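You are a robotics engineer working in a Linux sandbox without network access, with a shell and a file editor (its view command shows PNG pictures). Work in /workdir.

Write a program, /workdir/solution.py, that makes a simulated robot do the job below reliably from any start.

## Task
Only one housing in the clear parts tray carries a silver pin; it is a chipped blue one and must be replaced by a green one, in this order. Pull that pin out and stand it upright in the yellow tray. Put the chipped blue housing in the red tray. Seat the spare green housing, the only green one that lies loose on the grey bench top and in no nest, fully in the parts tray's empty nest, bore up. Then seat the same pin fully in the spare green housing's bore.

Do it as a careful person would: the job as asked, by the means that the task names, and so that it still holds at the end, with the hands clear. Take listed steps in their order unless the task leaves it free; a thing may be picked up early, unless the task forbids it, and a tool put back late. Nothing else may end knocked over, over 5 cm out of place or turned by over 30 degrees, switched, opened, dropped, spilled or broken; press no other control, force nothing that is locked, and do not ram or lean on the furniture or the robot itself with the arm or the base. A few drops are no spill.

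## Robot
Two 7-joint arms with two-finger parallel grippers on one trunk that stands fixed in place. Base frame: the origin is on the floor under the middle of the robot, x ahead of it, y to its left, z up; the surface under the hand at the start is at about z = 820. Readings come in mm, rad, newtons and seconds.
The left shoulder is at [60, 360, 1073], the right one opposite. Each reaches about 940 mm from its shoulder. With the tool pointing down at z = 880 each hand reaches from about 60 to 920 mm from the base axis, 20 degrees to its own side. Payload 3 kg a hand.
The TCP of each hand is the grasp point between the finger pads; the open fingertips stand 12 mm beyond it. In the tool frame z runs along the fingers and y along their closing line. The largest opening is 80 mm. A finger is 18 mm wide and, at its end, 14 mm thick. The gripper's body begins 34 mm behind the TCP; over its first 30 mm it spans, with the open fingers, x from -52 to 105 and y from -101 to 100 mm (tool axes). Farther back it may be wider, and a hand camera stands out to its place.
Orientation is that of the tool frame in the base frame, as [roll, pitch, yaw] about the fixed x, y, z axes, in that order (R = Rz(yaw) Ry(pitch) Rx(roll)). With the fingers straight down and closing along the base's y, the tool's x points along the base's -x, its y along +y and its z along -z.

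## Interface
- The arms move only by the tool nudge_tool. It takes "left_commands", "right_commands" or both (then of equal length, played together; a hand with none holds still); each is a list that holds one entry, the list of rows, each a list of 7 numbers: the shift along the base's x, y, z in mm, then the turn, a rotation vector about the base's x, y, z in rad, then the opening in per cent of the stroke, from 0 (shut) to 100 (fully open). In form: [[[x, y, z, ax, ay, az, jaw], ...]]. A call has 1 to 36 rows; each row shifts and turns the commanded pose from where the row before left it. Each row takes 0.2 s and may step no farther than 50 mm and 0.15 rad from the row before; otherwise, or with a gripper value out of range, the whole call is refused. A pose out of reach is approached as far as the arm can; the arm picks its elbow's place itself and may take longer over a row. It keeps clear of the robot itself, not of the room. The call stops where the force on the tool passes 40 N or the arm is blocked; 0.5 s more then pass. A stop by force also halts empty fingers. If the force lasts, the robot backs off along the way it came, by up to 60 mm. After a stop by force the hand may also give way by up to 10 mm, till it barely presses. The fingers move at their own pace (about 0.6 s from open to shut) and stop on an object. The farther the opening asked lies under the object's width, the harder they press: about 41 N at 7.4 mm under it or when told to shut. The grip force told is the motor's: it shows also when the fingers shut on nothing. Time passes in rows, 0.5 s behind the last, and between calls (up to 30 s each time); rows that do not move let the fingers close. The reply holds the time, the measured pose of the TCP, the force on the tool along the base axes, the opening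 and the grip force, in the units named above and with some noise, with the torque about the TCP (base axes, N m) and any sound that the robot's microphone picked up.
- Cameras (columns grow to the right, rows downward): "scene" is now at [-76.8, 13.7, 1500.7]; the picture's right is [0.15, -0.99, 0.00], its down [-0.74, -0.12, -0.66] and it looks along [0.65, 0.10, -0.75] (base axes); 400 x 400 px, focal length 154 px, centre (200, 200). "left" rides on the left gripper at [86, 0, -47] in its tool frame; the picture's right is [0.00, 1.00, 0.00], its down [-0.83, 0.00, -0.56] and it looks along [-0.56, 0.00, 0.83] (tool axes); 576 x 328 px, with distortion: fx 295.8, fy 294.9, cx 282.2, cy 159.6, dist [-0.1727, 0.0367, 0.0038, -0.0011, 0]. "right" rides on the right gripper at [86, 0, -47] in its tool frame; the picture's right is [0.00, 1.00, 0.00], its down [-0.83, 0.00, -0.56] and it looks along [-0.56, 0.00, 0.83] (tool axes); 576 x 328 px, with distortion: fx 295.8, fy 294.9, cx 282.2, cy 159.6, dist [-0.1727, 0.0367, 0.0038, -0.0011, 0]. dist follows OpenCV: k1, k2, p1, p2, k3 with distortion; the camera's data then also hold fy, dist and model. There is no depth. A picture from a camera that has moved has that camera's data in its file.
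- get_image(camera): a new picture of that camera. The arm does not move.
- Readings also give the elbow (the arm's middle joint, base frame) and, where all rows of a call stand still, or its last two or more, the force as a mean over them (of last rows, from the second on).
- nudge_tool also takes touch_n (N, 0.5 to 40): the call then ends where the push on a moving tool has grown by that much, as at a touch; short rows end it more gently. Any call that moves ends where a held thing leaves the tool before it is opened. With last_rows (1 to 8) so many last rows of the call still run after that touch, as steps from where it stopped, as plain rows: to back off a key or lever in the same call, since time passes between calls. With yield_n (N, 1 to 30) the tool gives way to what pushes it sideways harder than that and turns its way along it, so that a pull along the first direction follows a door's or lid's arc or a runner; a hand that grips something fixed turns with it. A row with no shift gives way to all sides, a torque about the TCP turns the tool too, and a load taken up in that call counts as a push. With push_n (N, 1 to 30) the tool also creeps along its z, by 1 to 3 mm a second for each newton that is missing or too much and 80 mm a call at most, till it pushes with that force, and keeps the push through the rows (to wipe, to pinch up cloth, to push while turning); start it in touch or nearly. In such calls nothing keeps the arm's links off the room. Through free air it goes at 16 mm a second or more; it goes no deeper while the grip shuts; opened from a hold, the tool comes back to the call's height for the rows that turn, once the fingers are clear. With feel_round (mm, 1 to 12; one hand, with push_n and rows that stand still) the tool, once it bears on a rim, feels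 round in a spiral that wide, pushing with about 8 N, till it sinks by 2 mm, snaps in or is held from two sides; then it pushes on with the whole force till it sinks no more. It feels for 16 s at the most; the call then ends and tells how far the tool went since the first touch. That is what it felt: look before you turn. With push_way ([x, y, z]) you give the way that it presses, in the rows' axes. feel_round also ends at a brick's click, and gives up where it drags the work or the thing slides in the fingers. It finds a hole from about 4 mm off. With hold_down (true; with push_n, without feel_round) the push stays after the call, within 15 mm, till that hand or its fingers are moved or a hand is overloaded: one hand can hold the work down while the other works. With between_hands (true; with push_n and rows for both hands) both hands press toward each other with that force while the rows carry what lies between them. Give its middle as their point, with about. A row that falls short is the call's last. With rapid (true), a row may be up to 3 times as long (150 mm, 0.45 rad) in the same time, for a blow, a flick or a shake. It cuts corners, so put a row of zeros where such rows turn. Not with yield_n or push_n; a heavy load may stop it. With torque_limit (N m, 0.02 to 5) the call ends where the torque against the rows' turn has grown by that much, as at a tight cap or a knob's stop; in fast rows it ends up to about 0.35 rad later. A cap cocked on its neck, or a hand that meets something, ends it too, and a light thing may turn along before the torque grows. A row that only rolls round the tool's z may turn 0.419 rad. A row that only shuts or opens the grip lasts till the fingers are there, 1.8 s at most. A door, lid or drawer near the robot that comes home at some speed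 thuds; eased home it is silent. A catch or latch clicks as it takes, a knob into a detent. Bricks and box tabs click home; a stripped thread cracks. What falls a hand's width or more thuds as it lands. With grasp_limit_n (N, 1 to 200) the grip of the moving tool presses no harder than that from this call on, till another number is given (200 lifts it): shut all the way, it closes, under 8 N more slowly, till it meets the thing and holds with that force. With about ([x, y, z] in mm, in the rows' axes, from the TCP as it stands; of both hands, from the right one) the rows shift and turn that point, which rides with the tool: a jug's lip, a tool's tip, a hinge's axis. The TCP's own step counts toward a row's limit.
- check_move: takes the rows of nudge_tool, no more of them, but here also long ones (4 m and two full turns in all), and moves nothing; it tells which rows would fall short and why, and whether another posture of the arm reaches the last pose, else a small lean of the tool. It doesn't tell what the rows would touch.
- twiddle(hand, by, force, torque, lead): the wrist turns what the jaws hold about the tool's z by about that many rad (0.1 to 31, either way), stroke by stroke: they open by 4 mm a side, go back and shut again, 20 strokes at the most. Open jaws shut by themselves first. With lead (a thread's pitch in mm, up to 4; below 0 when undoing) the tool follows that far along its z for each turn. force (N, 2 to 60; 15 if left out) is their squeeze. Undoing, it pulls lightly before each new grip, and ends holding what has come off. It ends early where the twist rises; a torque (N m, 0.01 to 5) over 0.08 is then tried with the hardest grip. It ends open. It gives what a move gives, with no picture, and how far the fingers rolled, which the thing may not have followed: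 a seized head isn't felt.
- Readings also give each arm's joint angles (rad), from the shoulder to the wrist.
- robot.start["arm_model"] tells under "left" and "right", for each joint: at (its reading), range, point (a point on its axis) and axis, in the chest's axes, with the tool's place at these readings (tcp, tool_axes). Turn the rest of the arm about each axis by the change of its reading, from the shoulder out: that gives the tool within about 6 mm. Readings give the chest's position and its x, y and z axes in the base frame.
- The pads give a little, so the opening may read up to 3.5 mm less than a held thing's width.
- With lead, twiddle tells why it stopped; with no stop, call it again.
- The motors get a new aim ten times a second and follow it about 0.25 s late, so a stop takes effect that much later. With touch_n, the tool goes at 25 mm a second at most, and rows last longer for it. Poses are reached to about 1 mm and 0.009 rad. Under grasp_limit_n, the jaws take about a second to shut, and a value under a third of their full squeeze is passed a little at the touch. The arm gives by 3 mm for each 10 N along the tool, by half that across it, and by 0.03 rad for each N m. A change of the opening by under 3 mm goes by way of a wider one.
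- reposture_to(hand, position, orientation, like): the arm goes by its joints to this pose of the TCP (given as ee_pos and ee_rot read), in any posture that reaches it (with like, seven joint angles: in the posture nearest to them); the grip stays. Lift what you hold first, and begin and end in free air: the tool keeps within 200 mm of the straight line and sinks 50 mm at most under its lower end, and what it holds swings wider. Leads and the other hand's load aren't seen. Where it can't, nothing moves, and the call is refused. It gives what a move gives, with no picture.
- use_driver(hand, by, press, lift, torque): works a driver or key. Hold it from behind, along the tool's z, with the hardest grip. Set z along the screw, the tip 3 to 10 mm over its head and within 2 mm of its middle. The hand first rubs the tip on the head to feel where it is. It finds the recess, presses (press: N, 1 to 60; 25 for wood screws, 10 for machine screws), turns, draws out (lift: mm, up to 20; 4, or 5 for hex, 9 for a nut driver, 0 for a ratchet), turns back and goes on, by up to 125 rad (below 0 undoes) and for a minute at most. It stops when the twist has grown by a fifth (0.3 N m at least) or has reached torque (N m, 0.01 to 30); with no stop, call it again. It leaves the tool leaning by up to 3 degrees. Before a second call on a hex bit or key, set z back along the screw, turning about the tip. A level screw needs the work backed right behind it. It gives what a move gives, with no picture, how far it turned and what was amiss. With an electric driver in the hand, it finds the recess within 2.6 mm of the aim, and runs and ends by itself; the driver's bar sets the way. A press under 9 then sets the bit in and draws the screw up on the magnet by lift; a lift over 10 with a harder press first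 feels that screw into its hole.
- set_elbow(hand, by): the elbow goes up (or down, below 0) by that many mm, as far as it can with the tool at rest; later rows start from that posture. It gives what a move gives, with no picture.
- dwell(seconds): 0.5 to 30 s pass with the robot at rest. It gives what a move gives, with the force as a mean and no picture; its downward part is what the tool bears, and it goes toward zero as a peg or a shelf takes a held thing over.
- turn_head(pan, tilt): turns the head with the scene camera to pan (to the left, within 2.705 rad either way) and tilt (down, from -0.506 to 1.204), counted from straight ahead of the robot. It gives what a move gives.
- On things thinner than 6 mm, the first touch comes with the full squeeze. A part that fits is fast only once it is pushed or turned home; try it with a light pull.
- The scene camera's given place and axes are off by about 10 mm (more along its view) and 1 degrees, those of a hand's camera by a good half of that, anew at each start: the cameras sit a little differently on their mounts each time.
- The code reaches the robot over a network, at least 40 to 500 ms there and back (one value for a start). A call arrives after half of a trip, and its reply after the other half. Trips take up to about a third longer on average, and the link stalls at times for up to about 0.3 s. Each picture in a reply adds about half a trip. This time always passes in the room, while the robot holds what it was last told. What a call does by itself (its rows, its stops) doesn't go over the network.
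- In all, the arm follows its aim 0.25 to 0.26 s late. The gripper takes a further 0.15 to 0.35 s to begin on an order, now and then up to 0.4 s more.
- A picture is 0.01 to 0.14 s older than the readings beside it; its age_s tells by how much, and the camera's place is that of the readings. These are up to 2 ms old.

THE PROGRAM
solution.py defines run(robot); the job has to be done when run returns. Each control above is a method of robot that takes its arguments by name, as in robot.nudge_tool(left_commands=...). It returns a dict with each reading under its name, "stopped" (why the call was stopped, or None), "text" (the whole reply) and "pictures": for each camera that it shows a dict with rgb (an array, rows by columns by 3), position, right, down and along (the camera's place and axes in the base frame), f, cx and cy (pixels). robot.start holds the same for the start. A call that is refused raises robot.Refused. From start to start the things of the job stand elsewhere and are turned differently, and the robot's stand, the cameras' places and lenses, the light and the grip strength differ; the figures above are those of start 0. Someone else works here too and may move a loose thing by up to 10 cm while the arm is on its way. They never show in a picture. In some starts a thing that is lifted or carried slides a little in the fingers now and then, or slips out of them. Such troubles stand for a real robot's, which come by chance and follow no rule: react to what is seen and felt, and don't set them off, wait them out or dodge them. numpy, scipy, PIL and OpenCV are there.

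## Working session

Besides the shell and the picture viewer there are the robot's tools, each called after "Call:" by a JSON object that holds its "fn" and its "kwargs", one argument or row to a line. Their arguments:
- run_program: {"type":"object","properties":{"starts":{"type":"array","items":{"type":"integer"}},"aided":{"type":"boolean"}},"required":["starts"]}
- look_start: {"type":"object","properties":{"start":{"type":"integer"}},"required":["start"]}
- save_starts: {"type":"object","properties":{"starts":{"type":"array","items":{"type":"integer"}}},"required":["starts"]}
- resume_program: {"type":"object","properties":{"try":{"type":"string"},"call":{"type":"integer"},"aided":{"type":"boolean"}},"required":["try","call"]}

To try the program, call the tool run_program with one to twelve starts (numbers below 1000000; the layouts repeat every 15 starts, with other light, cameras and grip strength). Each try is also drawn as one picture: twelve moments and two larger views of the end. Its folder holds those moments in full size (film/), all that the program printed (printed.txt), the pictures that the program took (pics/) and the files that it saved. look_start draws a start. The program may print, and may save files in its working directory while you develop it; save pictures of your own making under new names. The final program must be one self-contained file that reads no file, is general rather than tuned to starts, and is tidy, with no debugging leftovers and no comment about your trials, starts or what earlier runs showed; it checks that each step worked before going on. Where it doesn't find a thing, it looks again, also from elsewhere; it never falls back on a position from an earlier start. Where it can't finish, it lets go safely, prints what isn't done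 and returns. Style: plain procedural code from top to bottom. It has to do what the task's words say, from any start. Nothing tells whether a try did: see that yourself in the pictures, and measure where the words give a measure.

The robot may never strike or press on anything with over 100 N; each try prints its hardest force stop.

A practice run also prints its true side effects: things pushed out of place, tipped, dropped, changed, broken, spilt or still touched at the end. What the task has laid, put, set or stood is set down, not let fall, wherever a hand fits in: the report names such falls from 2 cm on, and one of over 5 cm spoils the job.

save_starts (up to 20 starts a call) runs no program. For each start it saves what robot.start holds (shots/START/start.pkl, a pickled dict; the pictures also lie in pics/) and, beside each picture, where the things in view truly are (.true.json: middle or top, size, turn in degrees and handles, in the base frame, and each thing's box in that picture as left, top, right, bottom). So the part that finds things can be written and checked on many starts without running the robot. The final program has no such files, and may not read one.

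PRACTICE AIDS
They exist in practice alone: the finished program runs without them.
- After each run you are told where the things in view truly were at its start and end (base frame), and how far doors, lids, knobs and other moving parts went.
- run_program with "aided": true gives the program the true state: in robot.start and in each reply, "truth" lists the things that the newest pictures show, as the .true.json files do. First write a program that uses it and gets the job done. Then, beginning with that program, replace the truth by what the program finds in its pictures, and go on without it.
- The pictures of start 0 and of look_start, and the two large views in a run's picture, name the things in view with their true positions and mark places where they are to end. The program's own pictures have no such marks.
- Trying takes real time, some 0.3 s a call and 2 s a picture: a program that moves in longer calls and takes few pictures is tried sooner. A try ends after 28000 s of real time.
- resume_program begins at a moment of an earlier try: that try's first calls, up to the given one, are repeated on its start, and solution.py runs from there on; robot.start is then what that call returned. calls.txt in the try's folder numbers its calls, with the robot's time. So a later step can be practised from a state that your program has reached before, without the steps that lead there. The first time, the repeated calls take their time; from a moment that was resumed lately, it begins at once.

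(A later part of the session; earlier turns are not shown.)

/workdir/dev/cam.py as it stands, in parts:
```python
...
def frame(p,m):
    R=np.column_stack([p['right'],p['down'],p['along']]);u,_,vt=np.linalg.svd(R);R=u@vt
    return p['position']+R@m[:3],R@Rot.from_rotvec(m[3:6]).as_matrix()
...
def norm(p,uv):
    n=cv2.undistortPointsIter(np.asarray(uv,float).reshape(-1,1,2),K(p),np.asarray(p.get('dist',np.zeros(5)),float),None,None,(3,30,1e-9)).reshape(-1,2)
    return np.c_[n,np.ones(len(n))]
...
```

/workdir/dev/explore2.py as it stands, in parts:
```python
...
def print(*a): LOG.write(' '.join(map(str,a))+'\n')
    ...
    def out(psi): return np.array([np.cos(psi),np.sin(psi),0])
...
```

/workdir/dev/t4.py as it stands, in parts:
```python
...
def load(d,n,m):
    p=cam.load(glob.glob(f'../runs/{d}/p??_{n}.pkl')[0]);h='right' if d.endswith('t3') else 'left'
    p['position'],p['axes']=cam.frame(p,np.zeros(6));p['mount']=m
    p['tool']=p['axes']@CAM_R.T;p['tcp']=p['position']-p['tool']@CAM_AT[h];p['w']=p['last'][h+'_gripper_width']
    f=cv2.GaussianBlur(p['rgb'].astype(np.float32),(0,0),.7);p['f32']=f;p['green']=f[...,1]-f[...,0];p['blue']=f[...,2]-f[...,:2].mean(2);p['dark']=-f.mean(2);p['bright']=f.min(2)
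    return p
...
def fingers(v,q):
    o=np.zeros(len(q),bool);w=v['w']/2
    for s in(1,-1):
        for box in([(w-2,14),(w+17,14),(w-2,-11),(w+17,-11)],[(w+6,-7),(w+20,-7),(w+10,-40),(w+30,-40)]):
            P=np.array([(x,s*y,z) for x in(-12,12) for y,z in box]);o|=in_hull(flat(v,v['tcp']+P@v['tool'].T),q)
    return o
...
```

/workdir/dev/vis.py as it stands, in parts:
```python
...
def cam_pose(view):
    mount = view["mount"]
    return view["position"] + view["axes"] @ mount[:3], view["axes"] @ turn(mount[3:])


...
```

View /tmp/a.png

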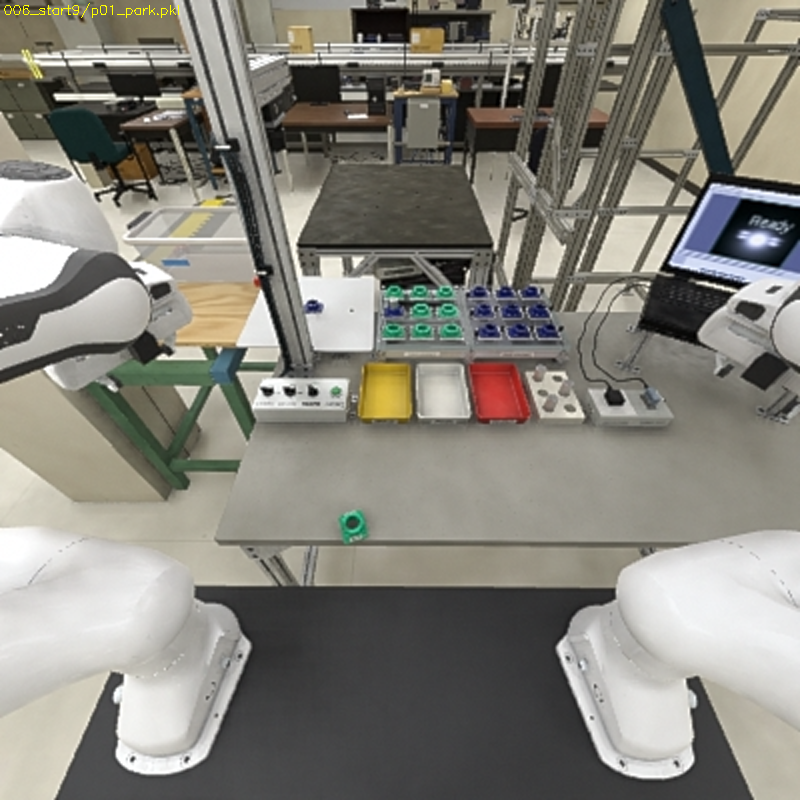

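```bash
mkdir -p /workdir/dev/src; cd /workdir/dev/src; cat > a_head.py <<'E'
"""Replace the chipped blue housing in the parts tray by the spare green one, and move its pin over.

The nest lies at the edge of reach, so the hand works leaning, with its camera on the far side looking
straight down. Parts are measured by fitting their outlines to the hand camera's pictures, where they
lie and again in the fingers. Lengths are in mm, angles in rad, places in the base frame. A pose is a
pair (rotation matrix, position); a part's own origin is the middle of its foot.
"""
import cv2
import numpy as np
from scipy.optimize import least_squares
from scipy.spatial.transform import Rotation

UP = np.array([0.0, 0.0, 1.0])
LEVEL = np.eye(3)

# The bench and the things on it.
BENCH_Z = 820.0
NEST_ABOVE_BENCH = 67.0
TRAY_SIZE, TRAY_HEIGHT, TRAY_FLOOR = (190.0, 125.0), 35.0, 3.0
PIN_RADIUS, PIN_LENGTH = 12.5, 48.0
FLANGE_HALF, FLANGE_CORNER, FLANGE_TOP = (28.85, 23.85), 8.0, 5.0
BOSS_RADIUS = {"green": 20.15, "blue": 18.1}
HEIGHT = {"green": 20.0, "blue": 23.0, "pin": PIN_LENGTH}
BORE_RADIUS = (13.6, 13.1)
NEST_HALF, NEST_RIM = (31.0, 26.0), 4.0
HUES = {"green": (68, 92), "blue": (108, 130), "yellow": (18, 34), "red": (172, 8)}

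# The robot.
CAMERA_AT = np.array([85.9, 0.0, -47.5])
CAMERA_AXES = Rotation.from_euler("xyz", [-34.2, 0.0, 90.0], degrees=True).as_matrix()
MOUNT_SPREAD = np.array([4.0, 4.0, 4.0, 0.008, 0.008, 0.008])
E
cat > b_geom.py <<'E'


# ---------------------------------------------------------------- geometry

def turn(rotvec):
    return cv2.Rodrigues(np.asarray(rotvec, float))[0]


def unit(v):
    return v / np.maximum(np.linalg.norm(v, axis=-1, keepdims=True), 1e-9)


def apart(a, b):
    """Distance between two places, seen from above."""
    return float(np.hypot(a[0] - b[0], a[1] - b[1]))


def at_height(place, z):
    return np.array([place[0], place[1], z], float)


def outward(heading):
    return np.array([np.cos(heading), np.sin(heading), 0.0])


def nearest_angle(angle, to, period=2 * np.pi):
    return to + (angle - to + period / 2) % period - period / 2


def yaw_of(rot):
    return float(np.arctan2(rot[1, 0], rot[0, 0]))


def tilt_of(rot):
    return float(np.arccos(np.clip(rot[2, 2], -1, 1)))


def apply(pose, points):
    return points @ pose[0].T + pose[1]


def compose(a, b):
    return a[0] @ b[0], apply(a, b[1])


def invert(pose):
    return pose[0].T, -pose[0].T @ pose[1]


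def grid(*axes):
    return np.stack(np.meshgrid(*axes, indexing="ij"), -1).reshape(-1, len(axes))


def span(half, step):
    return np.linspace(-half, half, 2 * round(half / step) + 1)


def circle(radius, z, count=48):
    a = np.linspace(0, 2 * np.pi, count, endpoint=False)
    return np.c_[radius * np.cos(a), radius * np.sin(a), np.full(count, z)]


def rounded_box(half, radius, z):
    arcs = []
    for k, signs in enumerate(((1, 1), (-1, 1), (-1, -1), (1, -1))):
        a = (k + np.linspace(0, 1, 5)) * np.pi / 2
        arcs.append(signs * (np.array(half) - radius) + radius * np.c_[np.cos(a), np.sin(a)])
    loop = np.vstack([np.vstack([arc, np.linspace(arc[-1], arcs[(k + 1) % 4][0], 14)[1:-1]])
                      for k, arc in enumerate(arcs)])
    return np.c_[loop, np.full(len(loop), z)]


def in_hull(corners, points):
    hull = cv2.convexHull(corners.astype(np.float32))[:, 0]
    side = np.roll(hull, -1, 0) - hull
    inward = np.c_[-side[:, 1], side[:, 0]]
    return (points @ inward.T >= (hull * inward).sum(1)).all(-1)


# ---------------------------------------------------------------- pictures

def make_view(picture, mount, opening=None):
    """A picture with its camera's data, colour channels and, for a hand camera, the tool's pose."""
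    u, _, vt = np.linalg.svd(np.column_stack([picture["right"], picture["down"], picture["along"]]))
    axes, position = u @ vt, np.array(picture["position"], float)
    rgb = cv2.GaussianBlur(picture["rgb"].astype(np.float32), (0, 0), 0.7)
    red, green, blue = cv2.split(rgb)
    tool = axes @ CAMERA_AXES.T
    return {"axes": axes, "position": position, "mount": mount, "opening": opening,
            "tool": (tool, position - tool @ CAMERA_AT),
            "focal": np.array([picture["f"], picture.get("fy", picture["f"])]),
            "centre": np.array([picture["cx"], picture["cy"]]), "dist": picture.get("dist", np.zeros(5)),
            "rgb": rgb, "hsv": cv2.cvtColor(rgb.round().astype(np.uint8), cv2.COLOR_RGB2HSV),
            "green": green - red, "blue": blue - (red + green) / 2,
            "pad": -rgb.mean(2), "nest": rgb.min(2)}


def eye(view):
    """The camera's pose, corrected by what is known about its mount."""
    return view["axes"] @ turn(view["mount"][3:]), view["position"] + view["axes"] @ view["mount"][:3]


def flatten(view, points):
    """Where points fall in a picture without distortion, of focal length 1."""
    axes, place = eye(view)
    q = (points - place) @ axes
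    return q[..., :2] / np.maximum(q[..., 2:], 1.0)


def project(view, points):
    q = flatten(view, points)
    x, y = q[..., 0], q[..., 1]
    k1, k2, p1, p2, k3 = view["dist"]
    r = x * x + y * y
    gain = 1 + r * (k1 + r * (k2 + r * k3))
    bent = np.stack([x * gain + 2 * p1 * x * y + p2 * (r + 2 * x * x),
                     y * gain + p1 * (r + 2 * y * y) + 2 * p2 * x * y], -1)
    return np.clip(bent * view["focal"] + view["centre"], -9999, 9999)


def sample(image, pixels):
    """The image's values at pixels given as rows x columns x 2."""
    pixels = pixels.astype(np.float32)
    return cv2.remap(image, pixels[..., 0], pixels[..., 1], cv2.INTER_LINEAR, borderMode=cv2.BORDER_REPLICATE)


def in_sight(view, points):
    """Which points lie inside the picture and not behind the fingers."""
    pixels = project(view, points)
    seen = ((pixels > 3) & (pixels < np.array(view["rgb"].shape[1::-1]) - 4)).all(-1)
    if view["opening"] is not None:
        spots = flatten(view, points)
        for profile in ([(-1, 13), (16, 13), (-1, -9), (16, -9)], [(6, -6), (20, -6), (10, -40), (30, -40)]):
            for side in (1, -1):
                finger = [(x, side * (view["opening"] / 2 + y), z) for x in (-11, 11) for y, z in profile]
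                seen &= ~in_hull(flatten(view, apply(view["tool"], np.array(finger))), spots)
    return seen


def colour_at(view, colour, points):
    """For points given as rows x columns x 3: 1 where the colour shows, -1 where not, 0 out of sight."""
    hue, saturation, value = cv2.split(view["hsv"])
    low, high = HUES[colour]
    mask = ((hue.astype(int) - low) % 180 <= (high - low) % 180) & (saturation > 100) & (value > 25)
    return sample(2 * mask.astype(np.float32) - 1, project(view, points)) * in_sight(view, points)


def plane(middle, half, step):
    """A level square of points: rows run along x, columns along y."""
    steps = span(half, step)
    return (middle + grid(steps, steps, [0.0])).reshape(len(steps), len(steps), 3)


def colour_spots(view, colour, middle, half, least=0.35):
    """Places on the level of middle where a housing-sized patch of the colour shows, fullest first."""
    points = plane(middle, half, 3.0)
    disc = cv2.getStructuringElement(cv2.MORPH_ELLIPSE, (21, 21)).astype(np.float32)
    share = cv2.filter2D(np.maximum(colour_at(view, colour, points), 0), -1, disc / disc.sum())
    share = cv2.GaussianBlur(share, (0, 0), 1.5)
    spots = []
    while share.max() > least:
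        spot = points[np.unravel_index(share.argmax(), share.shape)]
        share[np.linalg.norm(points - spot, axis=2) < 52] = 0
        spots.append(spot)
    return spots


def tray_in_view(view, colour, middle, half):
    """The middle and the yaw of the coloured tray, or None."""
    points = plane(at_height(middle, BENCH_Z + TRAY_HEIGHT), half, 4.0)
    shown = colour_at(view, colour, points)
    offsets = plane(np.zeros(3), 116.0, 4.0)
    best = (0.0, None, None)
    for yaw in np.radians(np.arange(0, 180, 4)):
        inside = (np.abs(offsets @ turn(UP * yaw))[..., :2] < np.array(TRAY_SIZE) / 2).all(-1)
        score = cv2.filter2D(shown, -1, np.float32(inside / inside.sum()), borderType=cv2.BORDER_CONSTANT)
        score = cv2.GaussianBlur(score, (0, 0), 1.0)
        if score.max() > best[0]:
            best = (score.max(), points[np.unravel_index(score.argmax(), score.shape)], yaw)
    return (at_height(best[1], BENCH_Z + TRAY_FLOOR), best[2]) if best[0] > 0.3 else None
E
cat > c_fit.py <<'E'


# ---------------------------------------------------------------- fitting outlines

def housing_loops(kind):
    top = HEIGHT[kind]
    return [rounded_box(FLANGE_HALF, FLANGE_CORNER, 1.2), rounded_box(FLANGE_HALF, FLANGE_CORNER, FLANGE_TOP),
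            circle(BOSS_RADIUS[kind], FLANGE_TOP), circle(BOSS_RADIUS[kind], top - 0.4),
            circle(BORE_RADIUS[0], top - 0.7), circle(BORE_RADIUS[1], 1.2)]


LOOPS = {"green": housing_loops("green"), "blue": housing_loops("blue"),
         "pin": [circle(PIN_RADIUS, 1.0), circle(PIN_RADIUS, PIN_LENGTH - 1.0)],
         "seated pin": [circle(PIN_RADIUS, HEIGHT["blue"] + 2.0), circle(PIN_RADIUS, PIN_LENGTH - 1.0)],
         "nest": [rounded_box(NEST_HALF, 2.0, NEST_RIM)]}


def normals_of(curve, closed=True):
    along = np.roll(curve, -1, 0) - np.roll(curve, 1, 0) if closed else np.gradient(curve, axis=0)
    return unit(np.c_[along[:, 1], -along[:, 0]])


def covers(loops, spots):
    """Which spots of a flat picture a part covers, given its loops in that picture."""
    covered = in_hull(np.vstack(loops[:2]), spots)
    if len(loops) > 2:
        covered |= in_hull(np.vstack(loops[2:4]), spots)
        covered &= ~(in_hull(loops[4], spots) & in_hull(loops[5], spots))
    return covered


def pad_outline(view, pose):
    """The borders between a black finger pad and the light finger or the background."""
    lines = [np.linspace(a, b, 10) for a, b in (((8.8, 9.3, -3.5), (8.8, 9.3, 7.0)),
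                                                ((8.8, 2.5, 9.4), (8.8, 7.0, 9.4)),
                                                ((6.3, 8.1, -6.0), (1.8, 8.1, -6.0)))]
    points = np.vstack(lines)
    normals = np.vstack([normals_of(project(view, apply(pose, line)), False) for line in lines])
    away = project(view, apply(pose, points)) - project(view, apply(pose, np.array([8.8, 3.0, 0.0])))
    return points, normals * np.sign((normals * away).sum(1, keepdims=True))


def outline(view, kind, pose):
    """The points of a part, in its own frame, that should show as edges, and their outward normals."""
    if kind == "pad":
        return pad_outline(view, pose)
    loops = [flatten(view, apply(pose, loop)) for loop in LOOPS[kind]]
    points, spots = np.vstack(LOOPS[kind]), np.vstack(loops)
    normals = np.vstack([normals_of(loop) for loop in loops])
    if kind == "nest":
        side = np.ones(len(points))
    else:
        close, wide = [covers(loops, spots - gap * normals) * 1.0 - covers(loops, spots + gap * normals)
                       for gap in (0.0006, 0.008)]
        side = close * (close == wide)
    if kind.endswith("pin"):
        seen_from = apply(invert(pose), eye(view)[1])
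        side[:len(side) // 2] *= kind == "pin"
        side[(points[:, 2] > PIN_LENGTH - 2) & (seen_from[2] > PIN_LENGTH)] = 1
        off_axis = np.hypot(*seen_from[:2])
        for way in (1, -1) if off_axis > 1.5 * PIN_RADIUS else ():
            flank = outward(np.arctan2(seen_from[1], seen_from[0]) + way * np.arccos(PIN_RADIUS / off_axis))
            line = PIN_RADIUS * flank + np.outer(np.linspace(points[0, 2] + 2, PIN_LENGTH - 4, 14), UP)
            points, side = np.vstack([points, line]), np.r_[side, np.ones(len(line))]
            normals = np.vstack([normals, normals_of(flatten(view, apply(pose, line)), False)])
    keep = (side != 0) & in_sight(view, apply(pose, points))
    return points[keep], normals[keep] * side[keep, None]


def edge_strength(view, kind, pixels, normals):
    """How strongly the kind's edge shows at the pixels: a colour step, any step, or a white line."""
    if kind == "nest":
        inner, middle, outer = [sample(view[kind], pixels + gap * normals) for gap in (-2, 0, 2)]
        return middle - (inner + outer) / 2
    image = view["rgb"] if kind.endswith("pin") else view[kind]
    step = sample(image, pixels - 0.75 * normals) - sample(image, pixels + 0.75 * normals)
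    return np.linalg.norm(step, axis=-1) if kind.endswith("pin") else step


def find_edges(view, kind, pixels, normals, reach):
    """The best edge along each normal within reach (pixels), and a weight for it."""
    offsets = span(reach + 0.5, 0.5)
    strength = edge_strength(view, kind, pixels[:, None] + offsets[:, None] * normals[:, None], normals[:, None])
    inner = strength[:, 1:-1]
    score = inner * (inner >= strength[:, 2:]) * (inner > strength[:, :-2]) * np.exp(-(offsets[1:-1] / reach) ** 2)
    best, each = score.argmax(1) + 1, np.arange(len(pixels))
    a, b, c = strength[each, best - 1], strength[each, best], strength[each, best + 1]
    shift = offsets[best] + 0.5 * np.clip(0.5 * (a - c) / np.minimum(a - 2 * b + c, -1e-6), -1, 1)
    inside = ((pixels > 3) & (pixels < np.array(view["rgb"].shape[1::-1]) - 4)).all(1)
    return pixels + shift[:, None] * normals, inside * (score.max(1) > 2.5) * np.sqrt(np.clip(b / 16, 0, 1))


def shift_scores(view, kind, pose, shifts):
    """How well the part's outline meets edges after each of the shifts, from 0 to 1."""
    points, normals = outline(view, kind, pose)
    if len(points) < 10:
        return np.zeros(len(shifts))
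    strength = edge_strength(view, kind, project(view, apply(pose, points) + shifts[:, None]), normals)
    return (np.maximum(strength, 0) / (np.abs(strength) + 12)).mean(1)


def fit(views, parts, guess, spread, reaches=(4.0, 2.5, 1.5)):
    """Adjust numbers till the outlines of parts(view, numbers), a list of (kind, pose), meet the edges.

    Returns the numbers and the share of the outlines that lies on an edge.
    """
    numbers = guess = np.array(guess, float)

    def misses(trial):
        placed = [parts(view, trial) for view in views]
        return np.concatenate([((project(views[v], apply(placed[v][k][1], points)) - edges) * normals).sum(1)
                               for v, k, points, normals, edges, _ in marks])

    for reach in reaches:
        marks = []
        for v, view in enumerate(views):
            for k, (kind, pose) in enumerate(parts(view, numbers)):
                points, normals = outline(view, kind, pose)
                if len(points):
                    found = find_edges(view, kind, project(view, apply(pose, points)), normals, reach)
                    marks.append((v, k, points, normals, *found))
        if not marks:
            return numbers, 0.0
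        weights = np.concatenate([mark[-1] for mark in marks])
        numbers = least_squares(lambda trial: np.r_[misses(trial) * weights, 0.3 * (trial - guess) / spread],
                                numbers, loss="cauchy", f_scale=reach / 4, x_scale=spread, max_nfev=12).x
    return numbers, float(np.sum(weights * (np.abs(misses(numbers)) < 0.9)) / max(len(weights), 30))


def fit_pose(views, kind, pose, spread, held=False):
    """Refine a pose, given in the tool's frame if held; spread is how far it may shift and turn."""
    pivot = UP * HEIGHT.get(kind, 0.0) / 2

    def moved(numbers):
        rot = turn(numbers[3:]) @ pose[0]
        return rot, apply(pose, pivot) + numbers[:3] - rot @ pivot

    def parts(view, numbers):
        return [(kind, compose(view["tool"], moved(numbers)) if held else moved(numbers))]

    numbers, quality = fit(views, parts, np.zeros(6), np.array(spread, float))
    return moved(numbers), quality


def fit_standing(views, kind, place, reach, yaws=(0.0,), rise=0.01, tilt=1e-4):
    """The pose and quality of an upright part within reach of the place, starting from the best of the yaws."""
    shifts = grid(span(reach, 1.0), span(reach, 1.0), [0.0])
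    scores = np.array([sum(shift_scores(view, kind, (turn(UP * yaw), place), shifts) for view in views)
                       for yaw in yaws])
    y, s = np.unravel_index(scores.argmax(), scores.shape)
    return fit_pose(views, kind, (turn(UP * yaws[y]), place + shifts[s]), [5, 5, rise, tilt, tilt, 0.2])


def pads(view):
    half = view["opening"] / 2
    return [("pad", compose(view["tool"], (np.diag([1.0, side, 1.0]), np.array([0.0, side * half, 0.0]))))
            for side in (1, -1)]


def calibrate(views, housings=()):
    """Fit the mount that the views share to the fingers and to green housings that stand on one level.

    Returns that level and the quality of the fit.
    """
    mount = views[0]["mount"]
    if not housings:
        mount[:] = 0
        shifts = grid(*[span(15.0, 1.0)] * 3)
        scores = sum(shift_scores(view, *pad, -shifts @ view["axes"].T) for view in views for pad in pads(view))
        mount[:3] = shifts[scores.argmax()]

    def parts(view, numbers):
        mount[:] = numbers[:6]
        standing = [("green", (turn(UP * yaw), np.array([x, y, numbers[6]])))
                    for x, y, yaw in numbers[7:].reshape(-1, 3)]
        return pads(view) + standing

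    guess = np.r_[mount, BENCH_Z + NEST_ABOVE_BENCH, [n for rot, pos in housings for n in (*pos[:2], yaw_of(rot))]]
    numbers, quality = fit(views, parts, guess, np.r_[MOUNT_SPREAD, 5.0, [5.0, 5.0, 0.2] * len(housings)])
    mount[:] = numbers[:6]
    return numbers[6], quality
E
cd ..; cat > off.py <<'E'
import glob,pickle,time,os,sys
import numpy as np
np.set_printoptions(precision=2,suppress=True,linewidth=190)
for _f in sorted(glob.glob('/workdir/dev/src/*.py')): exec(open(_f).read())
def load_old(d,n,m):
    r=pickle.load(open(glob.glob(f'/workdir/runs/{d}/p??_{n}.pkl')[0],'rb'));h=list(r['pictures'])[0]
    v=make_view(r['pictures'][h],m,r['last'][h+'_gripper_width']);v['raw']=r['pictures'][h]['rgb'];v['truth']=r.get('truth');return v
def tru(v,n):
    t=[t for t in v['truth'] if t['name'].startswith(n)][0]
    c=np.array(t.get('centre',t.get('top')),float)
    if 'foot_top_z' in t:c[2]=t['foot_top_z'][0]
    return c,np.radians(t['yaw']),t.get('tilt')
def draw(v,parts,k=3,box=None):
    im=cv2.resize(v['raw'],None,fx=k,fy=k,interpolation=cv2.INTER_CUBIC);P=[]
    for kind,pose in parts:
        pts,_=outline(v,kind,pose)
        if len(pts)==0:continue
        uv=project(v,apply(pose,pts));P.append(uv)
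        for p in uv:cv2.circle(im,tuple(np.round(p*k+(k-1)/2).astype(int)),1,(255,0,0),-1)
    if box:
        c=np.vstack(P).mean(0) if P else np.array([288,164.]);x=int(np.clip(c[0]-box/2,0,576-box))*k;y=int(np.clip(c[1]-box/2,0,328-box))*k;im=im[y:y+box*k,x:x+box*k]
    return im
def show(ims,cols,f='/tmp/a.png'):
    ims=list(ims);ims+=[np.zeros_like(ims[0])]*(-len(ims)%cols)
    cv2.imwrite(f,np.vstack([np.hstack(ims[i:i+cols]) for i in range(0,len(ims),cols)])[...,::-1])
E
cat > t7.py <<'E'
from off import *
M=pickle.load(open('m2.pkl','rb'));out={}
for d in M:
    m=np.zeros(6);V=[load_old(d,n,m) for n in ['c3','n1','n2']]
    t=time.time();_,q=calibrate(V[:1]);t1=time.time()-t;m1=m.copy()
    N=tru(V[0],'middle')[0]
    sp=colour_spots(V[1],'green',at_height(N,897),200)
    H=[fit_standing(V[1:2],'green',at_height(s,887),12,np.radians(np.arange(0,180,15))) for s in sp]
    z,q2=calibrate(V,[h for h,q in H if q>.5]);out[d]=m.copy()
    print(d,'ring',M[d][:3],M[d][3:6]*1e3,'\n   fing',m1[:3],m1[3:]*1e3,'%.2f %.1fs'%(q,t1),'\n   both',m[:3],m[3:]*1e3,'z %.1f q %.2f %.1fs'%(z,q2,time.time()-t),np.array([q for h,q in H]))
    for kind in('blue','seated pin','nest'):
        p,q=fit_standing(V[1:],kind,at_height(N,z),6,[np.pi/2],rise=3);print('      ',kind,p[1]-at_height(N,z),'%.1f q %.2f'%(np.degrees(yaw_of(p[0])),q),end='')
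    print()
pickle.dump(out,open('m3.pkl','wb'))
E
python3 t7.py
```

```text
004_start2 ring [-0.55  4.3  -3.26] [-8.31  7.76 -0.28] 
   fing [-0.16  5.5  -4.13] [5.49 2.61 0.43] 1.00 0.7s 
   both [-1.01  4.54 -3.75] [-5.09  9.61 -2.26] z 887.4 q 0.94 4.3s [0.81 0.98 0.91 0.93 0.92]
       blue [ 0.1  -0.64 -0.67] 90.1 q 0.51       seated pin [-0.23 -0.29  0.16] 96.1 q 0.89       nest [ 0.44 -0.89  0.74] 90.2 q 0.88
005_start0 ring [-4.4  -2.51  1.4 ] [ 1.46  2.65 -5.87] 
   fing [-5.75 -1.61  2.02] [  1.86  10.29 -13.8 ] 0.97 0.6s 
   both [-4.74 -1.46  1.89] [ 4.    3.21 -8.71] z 887.6 q 0.95 4.1s [0.93 1.   0.98 0.97 0.95]
       blue [0.6  0.48 0.13] 90.0 q 0.49       seated pin [0.44 0.76 0.74] 77.0 q 0.90       nest [0.82 0.49 1.27] 90.1 q 0.93
005_start3 ring [-0.81 -0.83 -5.16] [2.93 8.27 1.91] 
   fing [-0.69 -0.71 -5.57] [5.5  6.75 2.43] 0.94 0.6s 
   both [-0.81 -1.03 -5.43] [1.73 7.68 1.97] z 886.1 q 0.95 5.0s [0.96 0.96 0.98 0.98 0.93 0.89]
       blue [-0.54 -0.43 -0.27] 90.1 q 0.53       seated pin [-0.53 -0.14  1.17] 64.8 q 0.91       nest [ 0.06 -0.07  1.99] 89.9 q 0.83
005_start5 ring [1.56 0.25 4.54] [  1.07 -15.15 -11.31] 
   fing [0.81 0.3  3.82] [  1.81 -11.09 -14.03] 1.00 0.6s 
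   both [0.97 0.47 3.74] [  3.78 -12.01 -13.33] z 887.8 q 0.94 3.9s [0.95 1.   0.97 0.99 0.96]
       blue [-0.56 -0.07 -0.21] 90.1 q 0.47       seated pin [-0.73  0.24  0.68] 59.1 q 0.92       nest [-0.51 -0.14  0.93] 90.1 q 0.86
005_start9 ring [-3.73 -0.46 -5.93] [-3.8   1.45  1.44] 
   fing [-3.43  0.9  -6.93] [ 6.36 -0.24  0.06] 1.00 0.6s 
   both [-3.7   0.04 -6.62] [-2.43  2.12 -0.2 ] z 887.6 q 0.94 2.6s [0.99 0.97 0.94]
       blue [-0.01  0.5  -0.81] 89.9 q 0.55       seated pin [-0.04  0.84  0.5 ] 59.8 q 0.93       nest [-0.18  0.93  1.92] 90.1 q 0.97
005_start10 ring [ 6.56 -1.73  3.88] [12.7  -6.31  7.98] 
   fing [ 4.94 -2.12  4.76] [2.52 2.75 0.46] 0.88 0.6s 
   both [ 6.07 -1.15  4.35] [13.99 -5.55  5.75] z 887.2 q 0.93 4.3s [0.96 1.   0.98 0.98 0.95]
       blue [-0.36 -0.35  0.49] 89.9 q 0.53       seated pin [-0.45 -0.16  1.77] 102.9 q 0.88       nest [-0.18 -0.48  1.4 ] 90.0 q 0.93
005_start11 ring [-2.6  -0.19  2.56] [ 0.46 -9.09 -7.5 ] 
   fing [-3.41  0.4   2.32] [  1.28  -7.33 -10.09] 1.00 0.7s 
   both [-3.28  0.42  2.24] [ 1.76 -8.07 -8.89] z 887.7 q 0.94 4.8s [0.97 0.99 0.96 0.94 1.  ]
       blue [ 0.2  -0.54 -0.5 ] 90.0 q 0.47       seated pin [ 0.02 -0.35  0.33] 58.7 q 0.93       nest [ 0.58 -0.69  0.73] 90.1 q 0.85
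```

```bash
cd /workdir; ls; ls dev dev/src runs; cat dev/src/a_head.py dev/src/b_geom.py
```

```text
dev
pics
runs
shots
solution.py
start0
dev:
base.py
cam.py
explore2.py
kin.py
m.pkl
m2.pkl
m3.pkl
mont.py
off.py
slide.py
src
t1.py
t2.py
t3.py
t4.py
t5.py
t6.py
t7.py
vis.py

dev/src:
a_head.py
b_geom.py
c_fit.py

runs:
002_start2
003_start2
004_start2
005_start0
005_start10
005_start11
005_start3
005_start5
005_start9
006_start9
"""Replace the chipped blue housing in the parts tray by the spare green one, and move its pin over.

The nest lies at the edge of reach, so the hand works leaning, with its camera on the far side looking
straight down. Parts are measured by fitting their outlines to the hand camera's pictures, where they
lie and again in the fingers. Lengths are in mm, angles in rad, places in the base frame. A pose is a
pair (rotation matrix, position); a part's own origin is the middle of its foot.
"""
import cv2
import numpy as np
from scipy.optimize import least_squares
from scipy.spatial.transform import Rotation

UP = np.array([0.0, 0.0, 1.0])
LEVEL = np.eye(3)

# The bench and the things on it.
BENCH_Z = 820.0
NEST_ABOVE_BENCH = 67.0
TRAY_SIZE, TRAY_HEIGHT, TRAY_FLOOR = (190.0, 125.0), 35.0, 3.0
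PIN_RADIUS, PIN_LENGTH = 12.5, 48.0
FLANGE_HALF, FLANGE_CORNER, FLANGE_TOP = (28.85, 23.85), 8.0, 5.0
BOSS_RADIUS = {"green": 20.15, "blue": 18.1}
HEIGHT = {"green": 20.0, "blue": 23.0, "pin": PIN_LENGTH}
BORE_RADIUS = (13.6, 13.1)
NEST_HALF, NEST_RIM = (31.0, 26.0), 4.0
HUES = {"green": (68, 92), "blue": (108, 130), "yellow": (18, 34), "red": (172, 8)}

# The robot.
CAMERA_AT = np.array([85.9, 0.0, -47.5])
CAMERA_AXES = Rotation.from_euler("xyz", [-34.2, 0.0, 90.0], degrees=True).as_matrix()
MOUNT_SPREAD = np.array([4.0, 4.0, 4.0, 0.008, 0.008, 0.008])


# ---------------------------------------------------------------- geometry

def turn(rotvec):
    return cv2.Rodrigues(np.asarray(rotvec, float))[0]


def unit(v):
    return v / np.maximum(np.linalg.norm(v, axis=-1, keepdims=True), 1e-9)


def apart(a, b):
    """Distance between two places, seen from above."""
    return float(np.hypot(a[0] - b[0], a[1] - b[1]))


def at_height(place, z):
    return np.array([place[0], place[1], z], float)


def outward(heading):
    return np.array([np.cos(heading), np.sin(heading), 0.0])


def nearest_angle(angle, to, period=2 * np.pi):
    return to + (angle - to + period / 2) % period - period / 2


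def yaw_of(rot):
    return float(np.arctan2(rot[1, 0], rot[0, 0]))


def tilt_of(rot):
    return float(np.arccos(np.clip(rot[2, 2], -1, 1)))


def apply(pose, points):
    return points @ pose[0].T + pose[1]


def compose(a, b):
    return a[0] @ b[0], apply(a, b[1])


def invert(pose):
    return pose[0].T, -pose[0].T @ pose[1]


def grid(*axes):
    return np.stack(np.meshgrid(*axes, indexing="ij"), -1).reshape(-1, len(axes))


def span(half, step):
    return np.linspace(-half, half, 2 * round(half / step) + 1)


def circle(radius, z, count=48):
    a = np.linspace(0, 2 * np.pi, count, endpoint=False)
    return np.c_[radius * np.cos(a), radius * np.sin(a), np.full(count, z)]


def rounded_box(half, radius, z):
    arcs = []
    for k, signs in enumerate(((1, 1), (-1, 1), (-1, -1), (1, -1))):
        a = (k + np.linspace(0, 1, 5)) * np.pi / 2
        arcs.append(signs * (np.array(half) - radius) + radius * np.c_[np.cos(a), np.sin(a)])
    loop = np.vstack([np.vstack([arc, np.linspace(arc[-1], arcs[(k + 1) % 4][0], 14)[1:-1]])
                      for k, arc in enumerate(arcs)])
    return np.c_[loop, np.full(len(loop), z)]


def in_hull(corners, points):
    hull = cv2.convexHull(corners.astype(np.float32))[:, 0]
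    side = np.roll(hull, -1, 0) - hull
    inward = np.c_[-side[:, 1], side[:, 0]]
    return (points @ inward.T >= (hull * inward).sum(1)).all(-1)


# ---------------------------------------------------------------- pictures

def make_view(picture, mount, opening=None):
    """A picture with its camera's data, colour channels and, for a hand camera, the tool's pose."""
    u, _, vt = np.linalg.svd(np.column_stack([picture["right"], picture["down"], picture["along"]]))
    axes, position = u @ vt, np.array(picture["position"], float)
    rgb = cv2.GaussianBlur(picture["rgb"].astype(np.float32), (0, 0), 0.7)
    red, green, blue = cv2.split(rgb)
    tool = axes @ CAMERA_AXES.T
    return {"axes": axes, "position": position, "mount": mount, "opening": opening,
            "tool": (tool, position - tool @ CAMERA_AT),
            "focal": np.array([picture["f"], picture.get("fy", picture["f"])]),
            "centre": np.array([picture["cx"], picture["cy"]]), "dist": picture.get("dist", np.zeros(5)),
            "rgb": rgb, "hsv": cv2.cvtColor(rgb.round().astype(np.uint8), cv2.COLOR_RGB2HSV),
            "green": green - red, "blue": blue - (red + green) / 2,
            "pad": -rgb.mean(2), "nest": rgb.min(2)}


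def eye(view):
    """The camera's pose, corrected by what is known about its mount."""
    return view["axes"] @ turn(view["mount"][3:]), view["position"] + view["axes"] @ view["mount"][:3]


def flatten(view, points):
    """Where points fall in a picture without distortion, of focal length 1."""
    axes, place = eye(view)
    q = (points - place) @ axes
    return q[..., :2] / np.maximum(q[..., 2:], 1.0)


def project(view, points):
    q = flatten(view, points)
    x, y = q[..., 0], q[..., 1]
    k1, k2, p1, p2, k3 = view["dist"]
    r = x * x + y * y
    gain = 1 + r * (k1 + r * (k2 + r * k3))
    bent = np.stack([x * gain + 2 * p1 * x * y + p2 * (r + 2 * x * x),
                     y * gain + p1 * (r + 2 * y * y) + 2 * p2 * x * y], -1)
    return np.clip(bent * view["focal"] + view["centre"], -9999, 9999)


def sample(image, pixels):
    """The image's values at pixels given as rows x columns x 2."""
    pixels = pixels.astype(np.float32)
    return cv2.remap(image, pixels[..., 0], pixels[..., 1], cv2.INTER_LINEAR, borderMode=cv2.BORDER_REPLICATE)


def in_sight(view, points):
    """Which points lie inside the picture and not behind the fingers."""
    pixels = project(view, points)
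    seen = ((pixels > 3) & (pixels < np.array(view["rgb"].shape[1::-1]) - 4)).all(-1)
    if view["opening"] is not None:
        spots = flatten(view, points)
        for profile in ([(-1, 13), (16, 13), (-1, -9), (16, -9)], [(6, -6), (20, -6), (10, -40), (30, -40)]):
            for side in (1, -1):
                finger = [(x, side * (view["opening"] / 2 + y), z) for x in (-11, 11) for y, z in profile]
                seen &= ~in_hull(flatten(view, apply(view["tool"], np.array(finger))), spots)
    return seen


def colour_at(view, colour, points):
    """For points given as rows x columns x 3: 1 where the colour shows, -1 where not, 0 out of sight."""
    hue, saturation, value = cv2.split(view["hsv"])
    low, high = HUES[colour]
    mask = ((hue.astype(int) - low) % 180 <= (high - low) % 180) & (saturation > 100) & (value > 25)
    return sample(2 * mask.astype(np.float32) - 1, project(view, points)) * in_sight(view, points)


def plane(middle, half, step):
    """A level square of points: rows run along x, columns along y."""
    steps = span(half, step)
    return (middle + grid(steps, steps, [0.0])).reshape(len(steps), len(steps), 3)


def colour_spots(view, colour, middle, half, least=0.35):
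    """Places on the level of middle where a housing-sized patch of the colour shows, fullest first."""
    points = plane(middle, half, 3.0)
    disc = cv2.getStructuringElement(cv2.MORPH_ELLIPSE, (21, 21)).astype(np.float32)
    share = cv2.filter2D(np.maximum(colour_at(view, colour, points), 0), -1, disc / disc.sum())
    share = cv2.GaussianBlur(share, (0, 0), 1.5)
    spots = []
    while share.max() > least:
        spot = points[np.unravel_index(share.argmax(), share.shape)]
        share[np.linalg.norm(points - spot, axis=2) < 52] = 0
        spots.append(spot)
    return spots


def tray_in_view(view, colour, middle, half):
    """The middle and the yaw of the coloured tray, or None."""
    points = plane(at_height(middle, BENCH_Z + TRAY_HEIGHT), half, 4.0)
    shown = colour_at(view, colour, points)
    offsets = plane(np.zeros(3), 116.0, 4.0)
    best = (0.0, None, None)
    for yaw in np.radians(np.arange(0, 180, 4)):
        inside = (np.abs(offsets @ turn(UP * yaw))[..., :2] < np.array(TRAY_SIZE) / 2).all(-1)
        score = cv2.filter2D(shown, -1, np.float32(inside / inside.sum()), borderType=cv2.BORDER_CONSTANT)
        score = cv2.GaussianBlur(score, (0, 0), 1.0)
        if score.max() > best[0]:
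            best = (score.max(), points[np.unravel_index(score.argmax(), score.shape)], yaw)
    return (at_height(best[1], BENCH_Z + TRAY_FLOOR), best[2]) if best[0] > 0.3 else None
```

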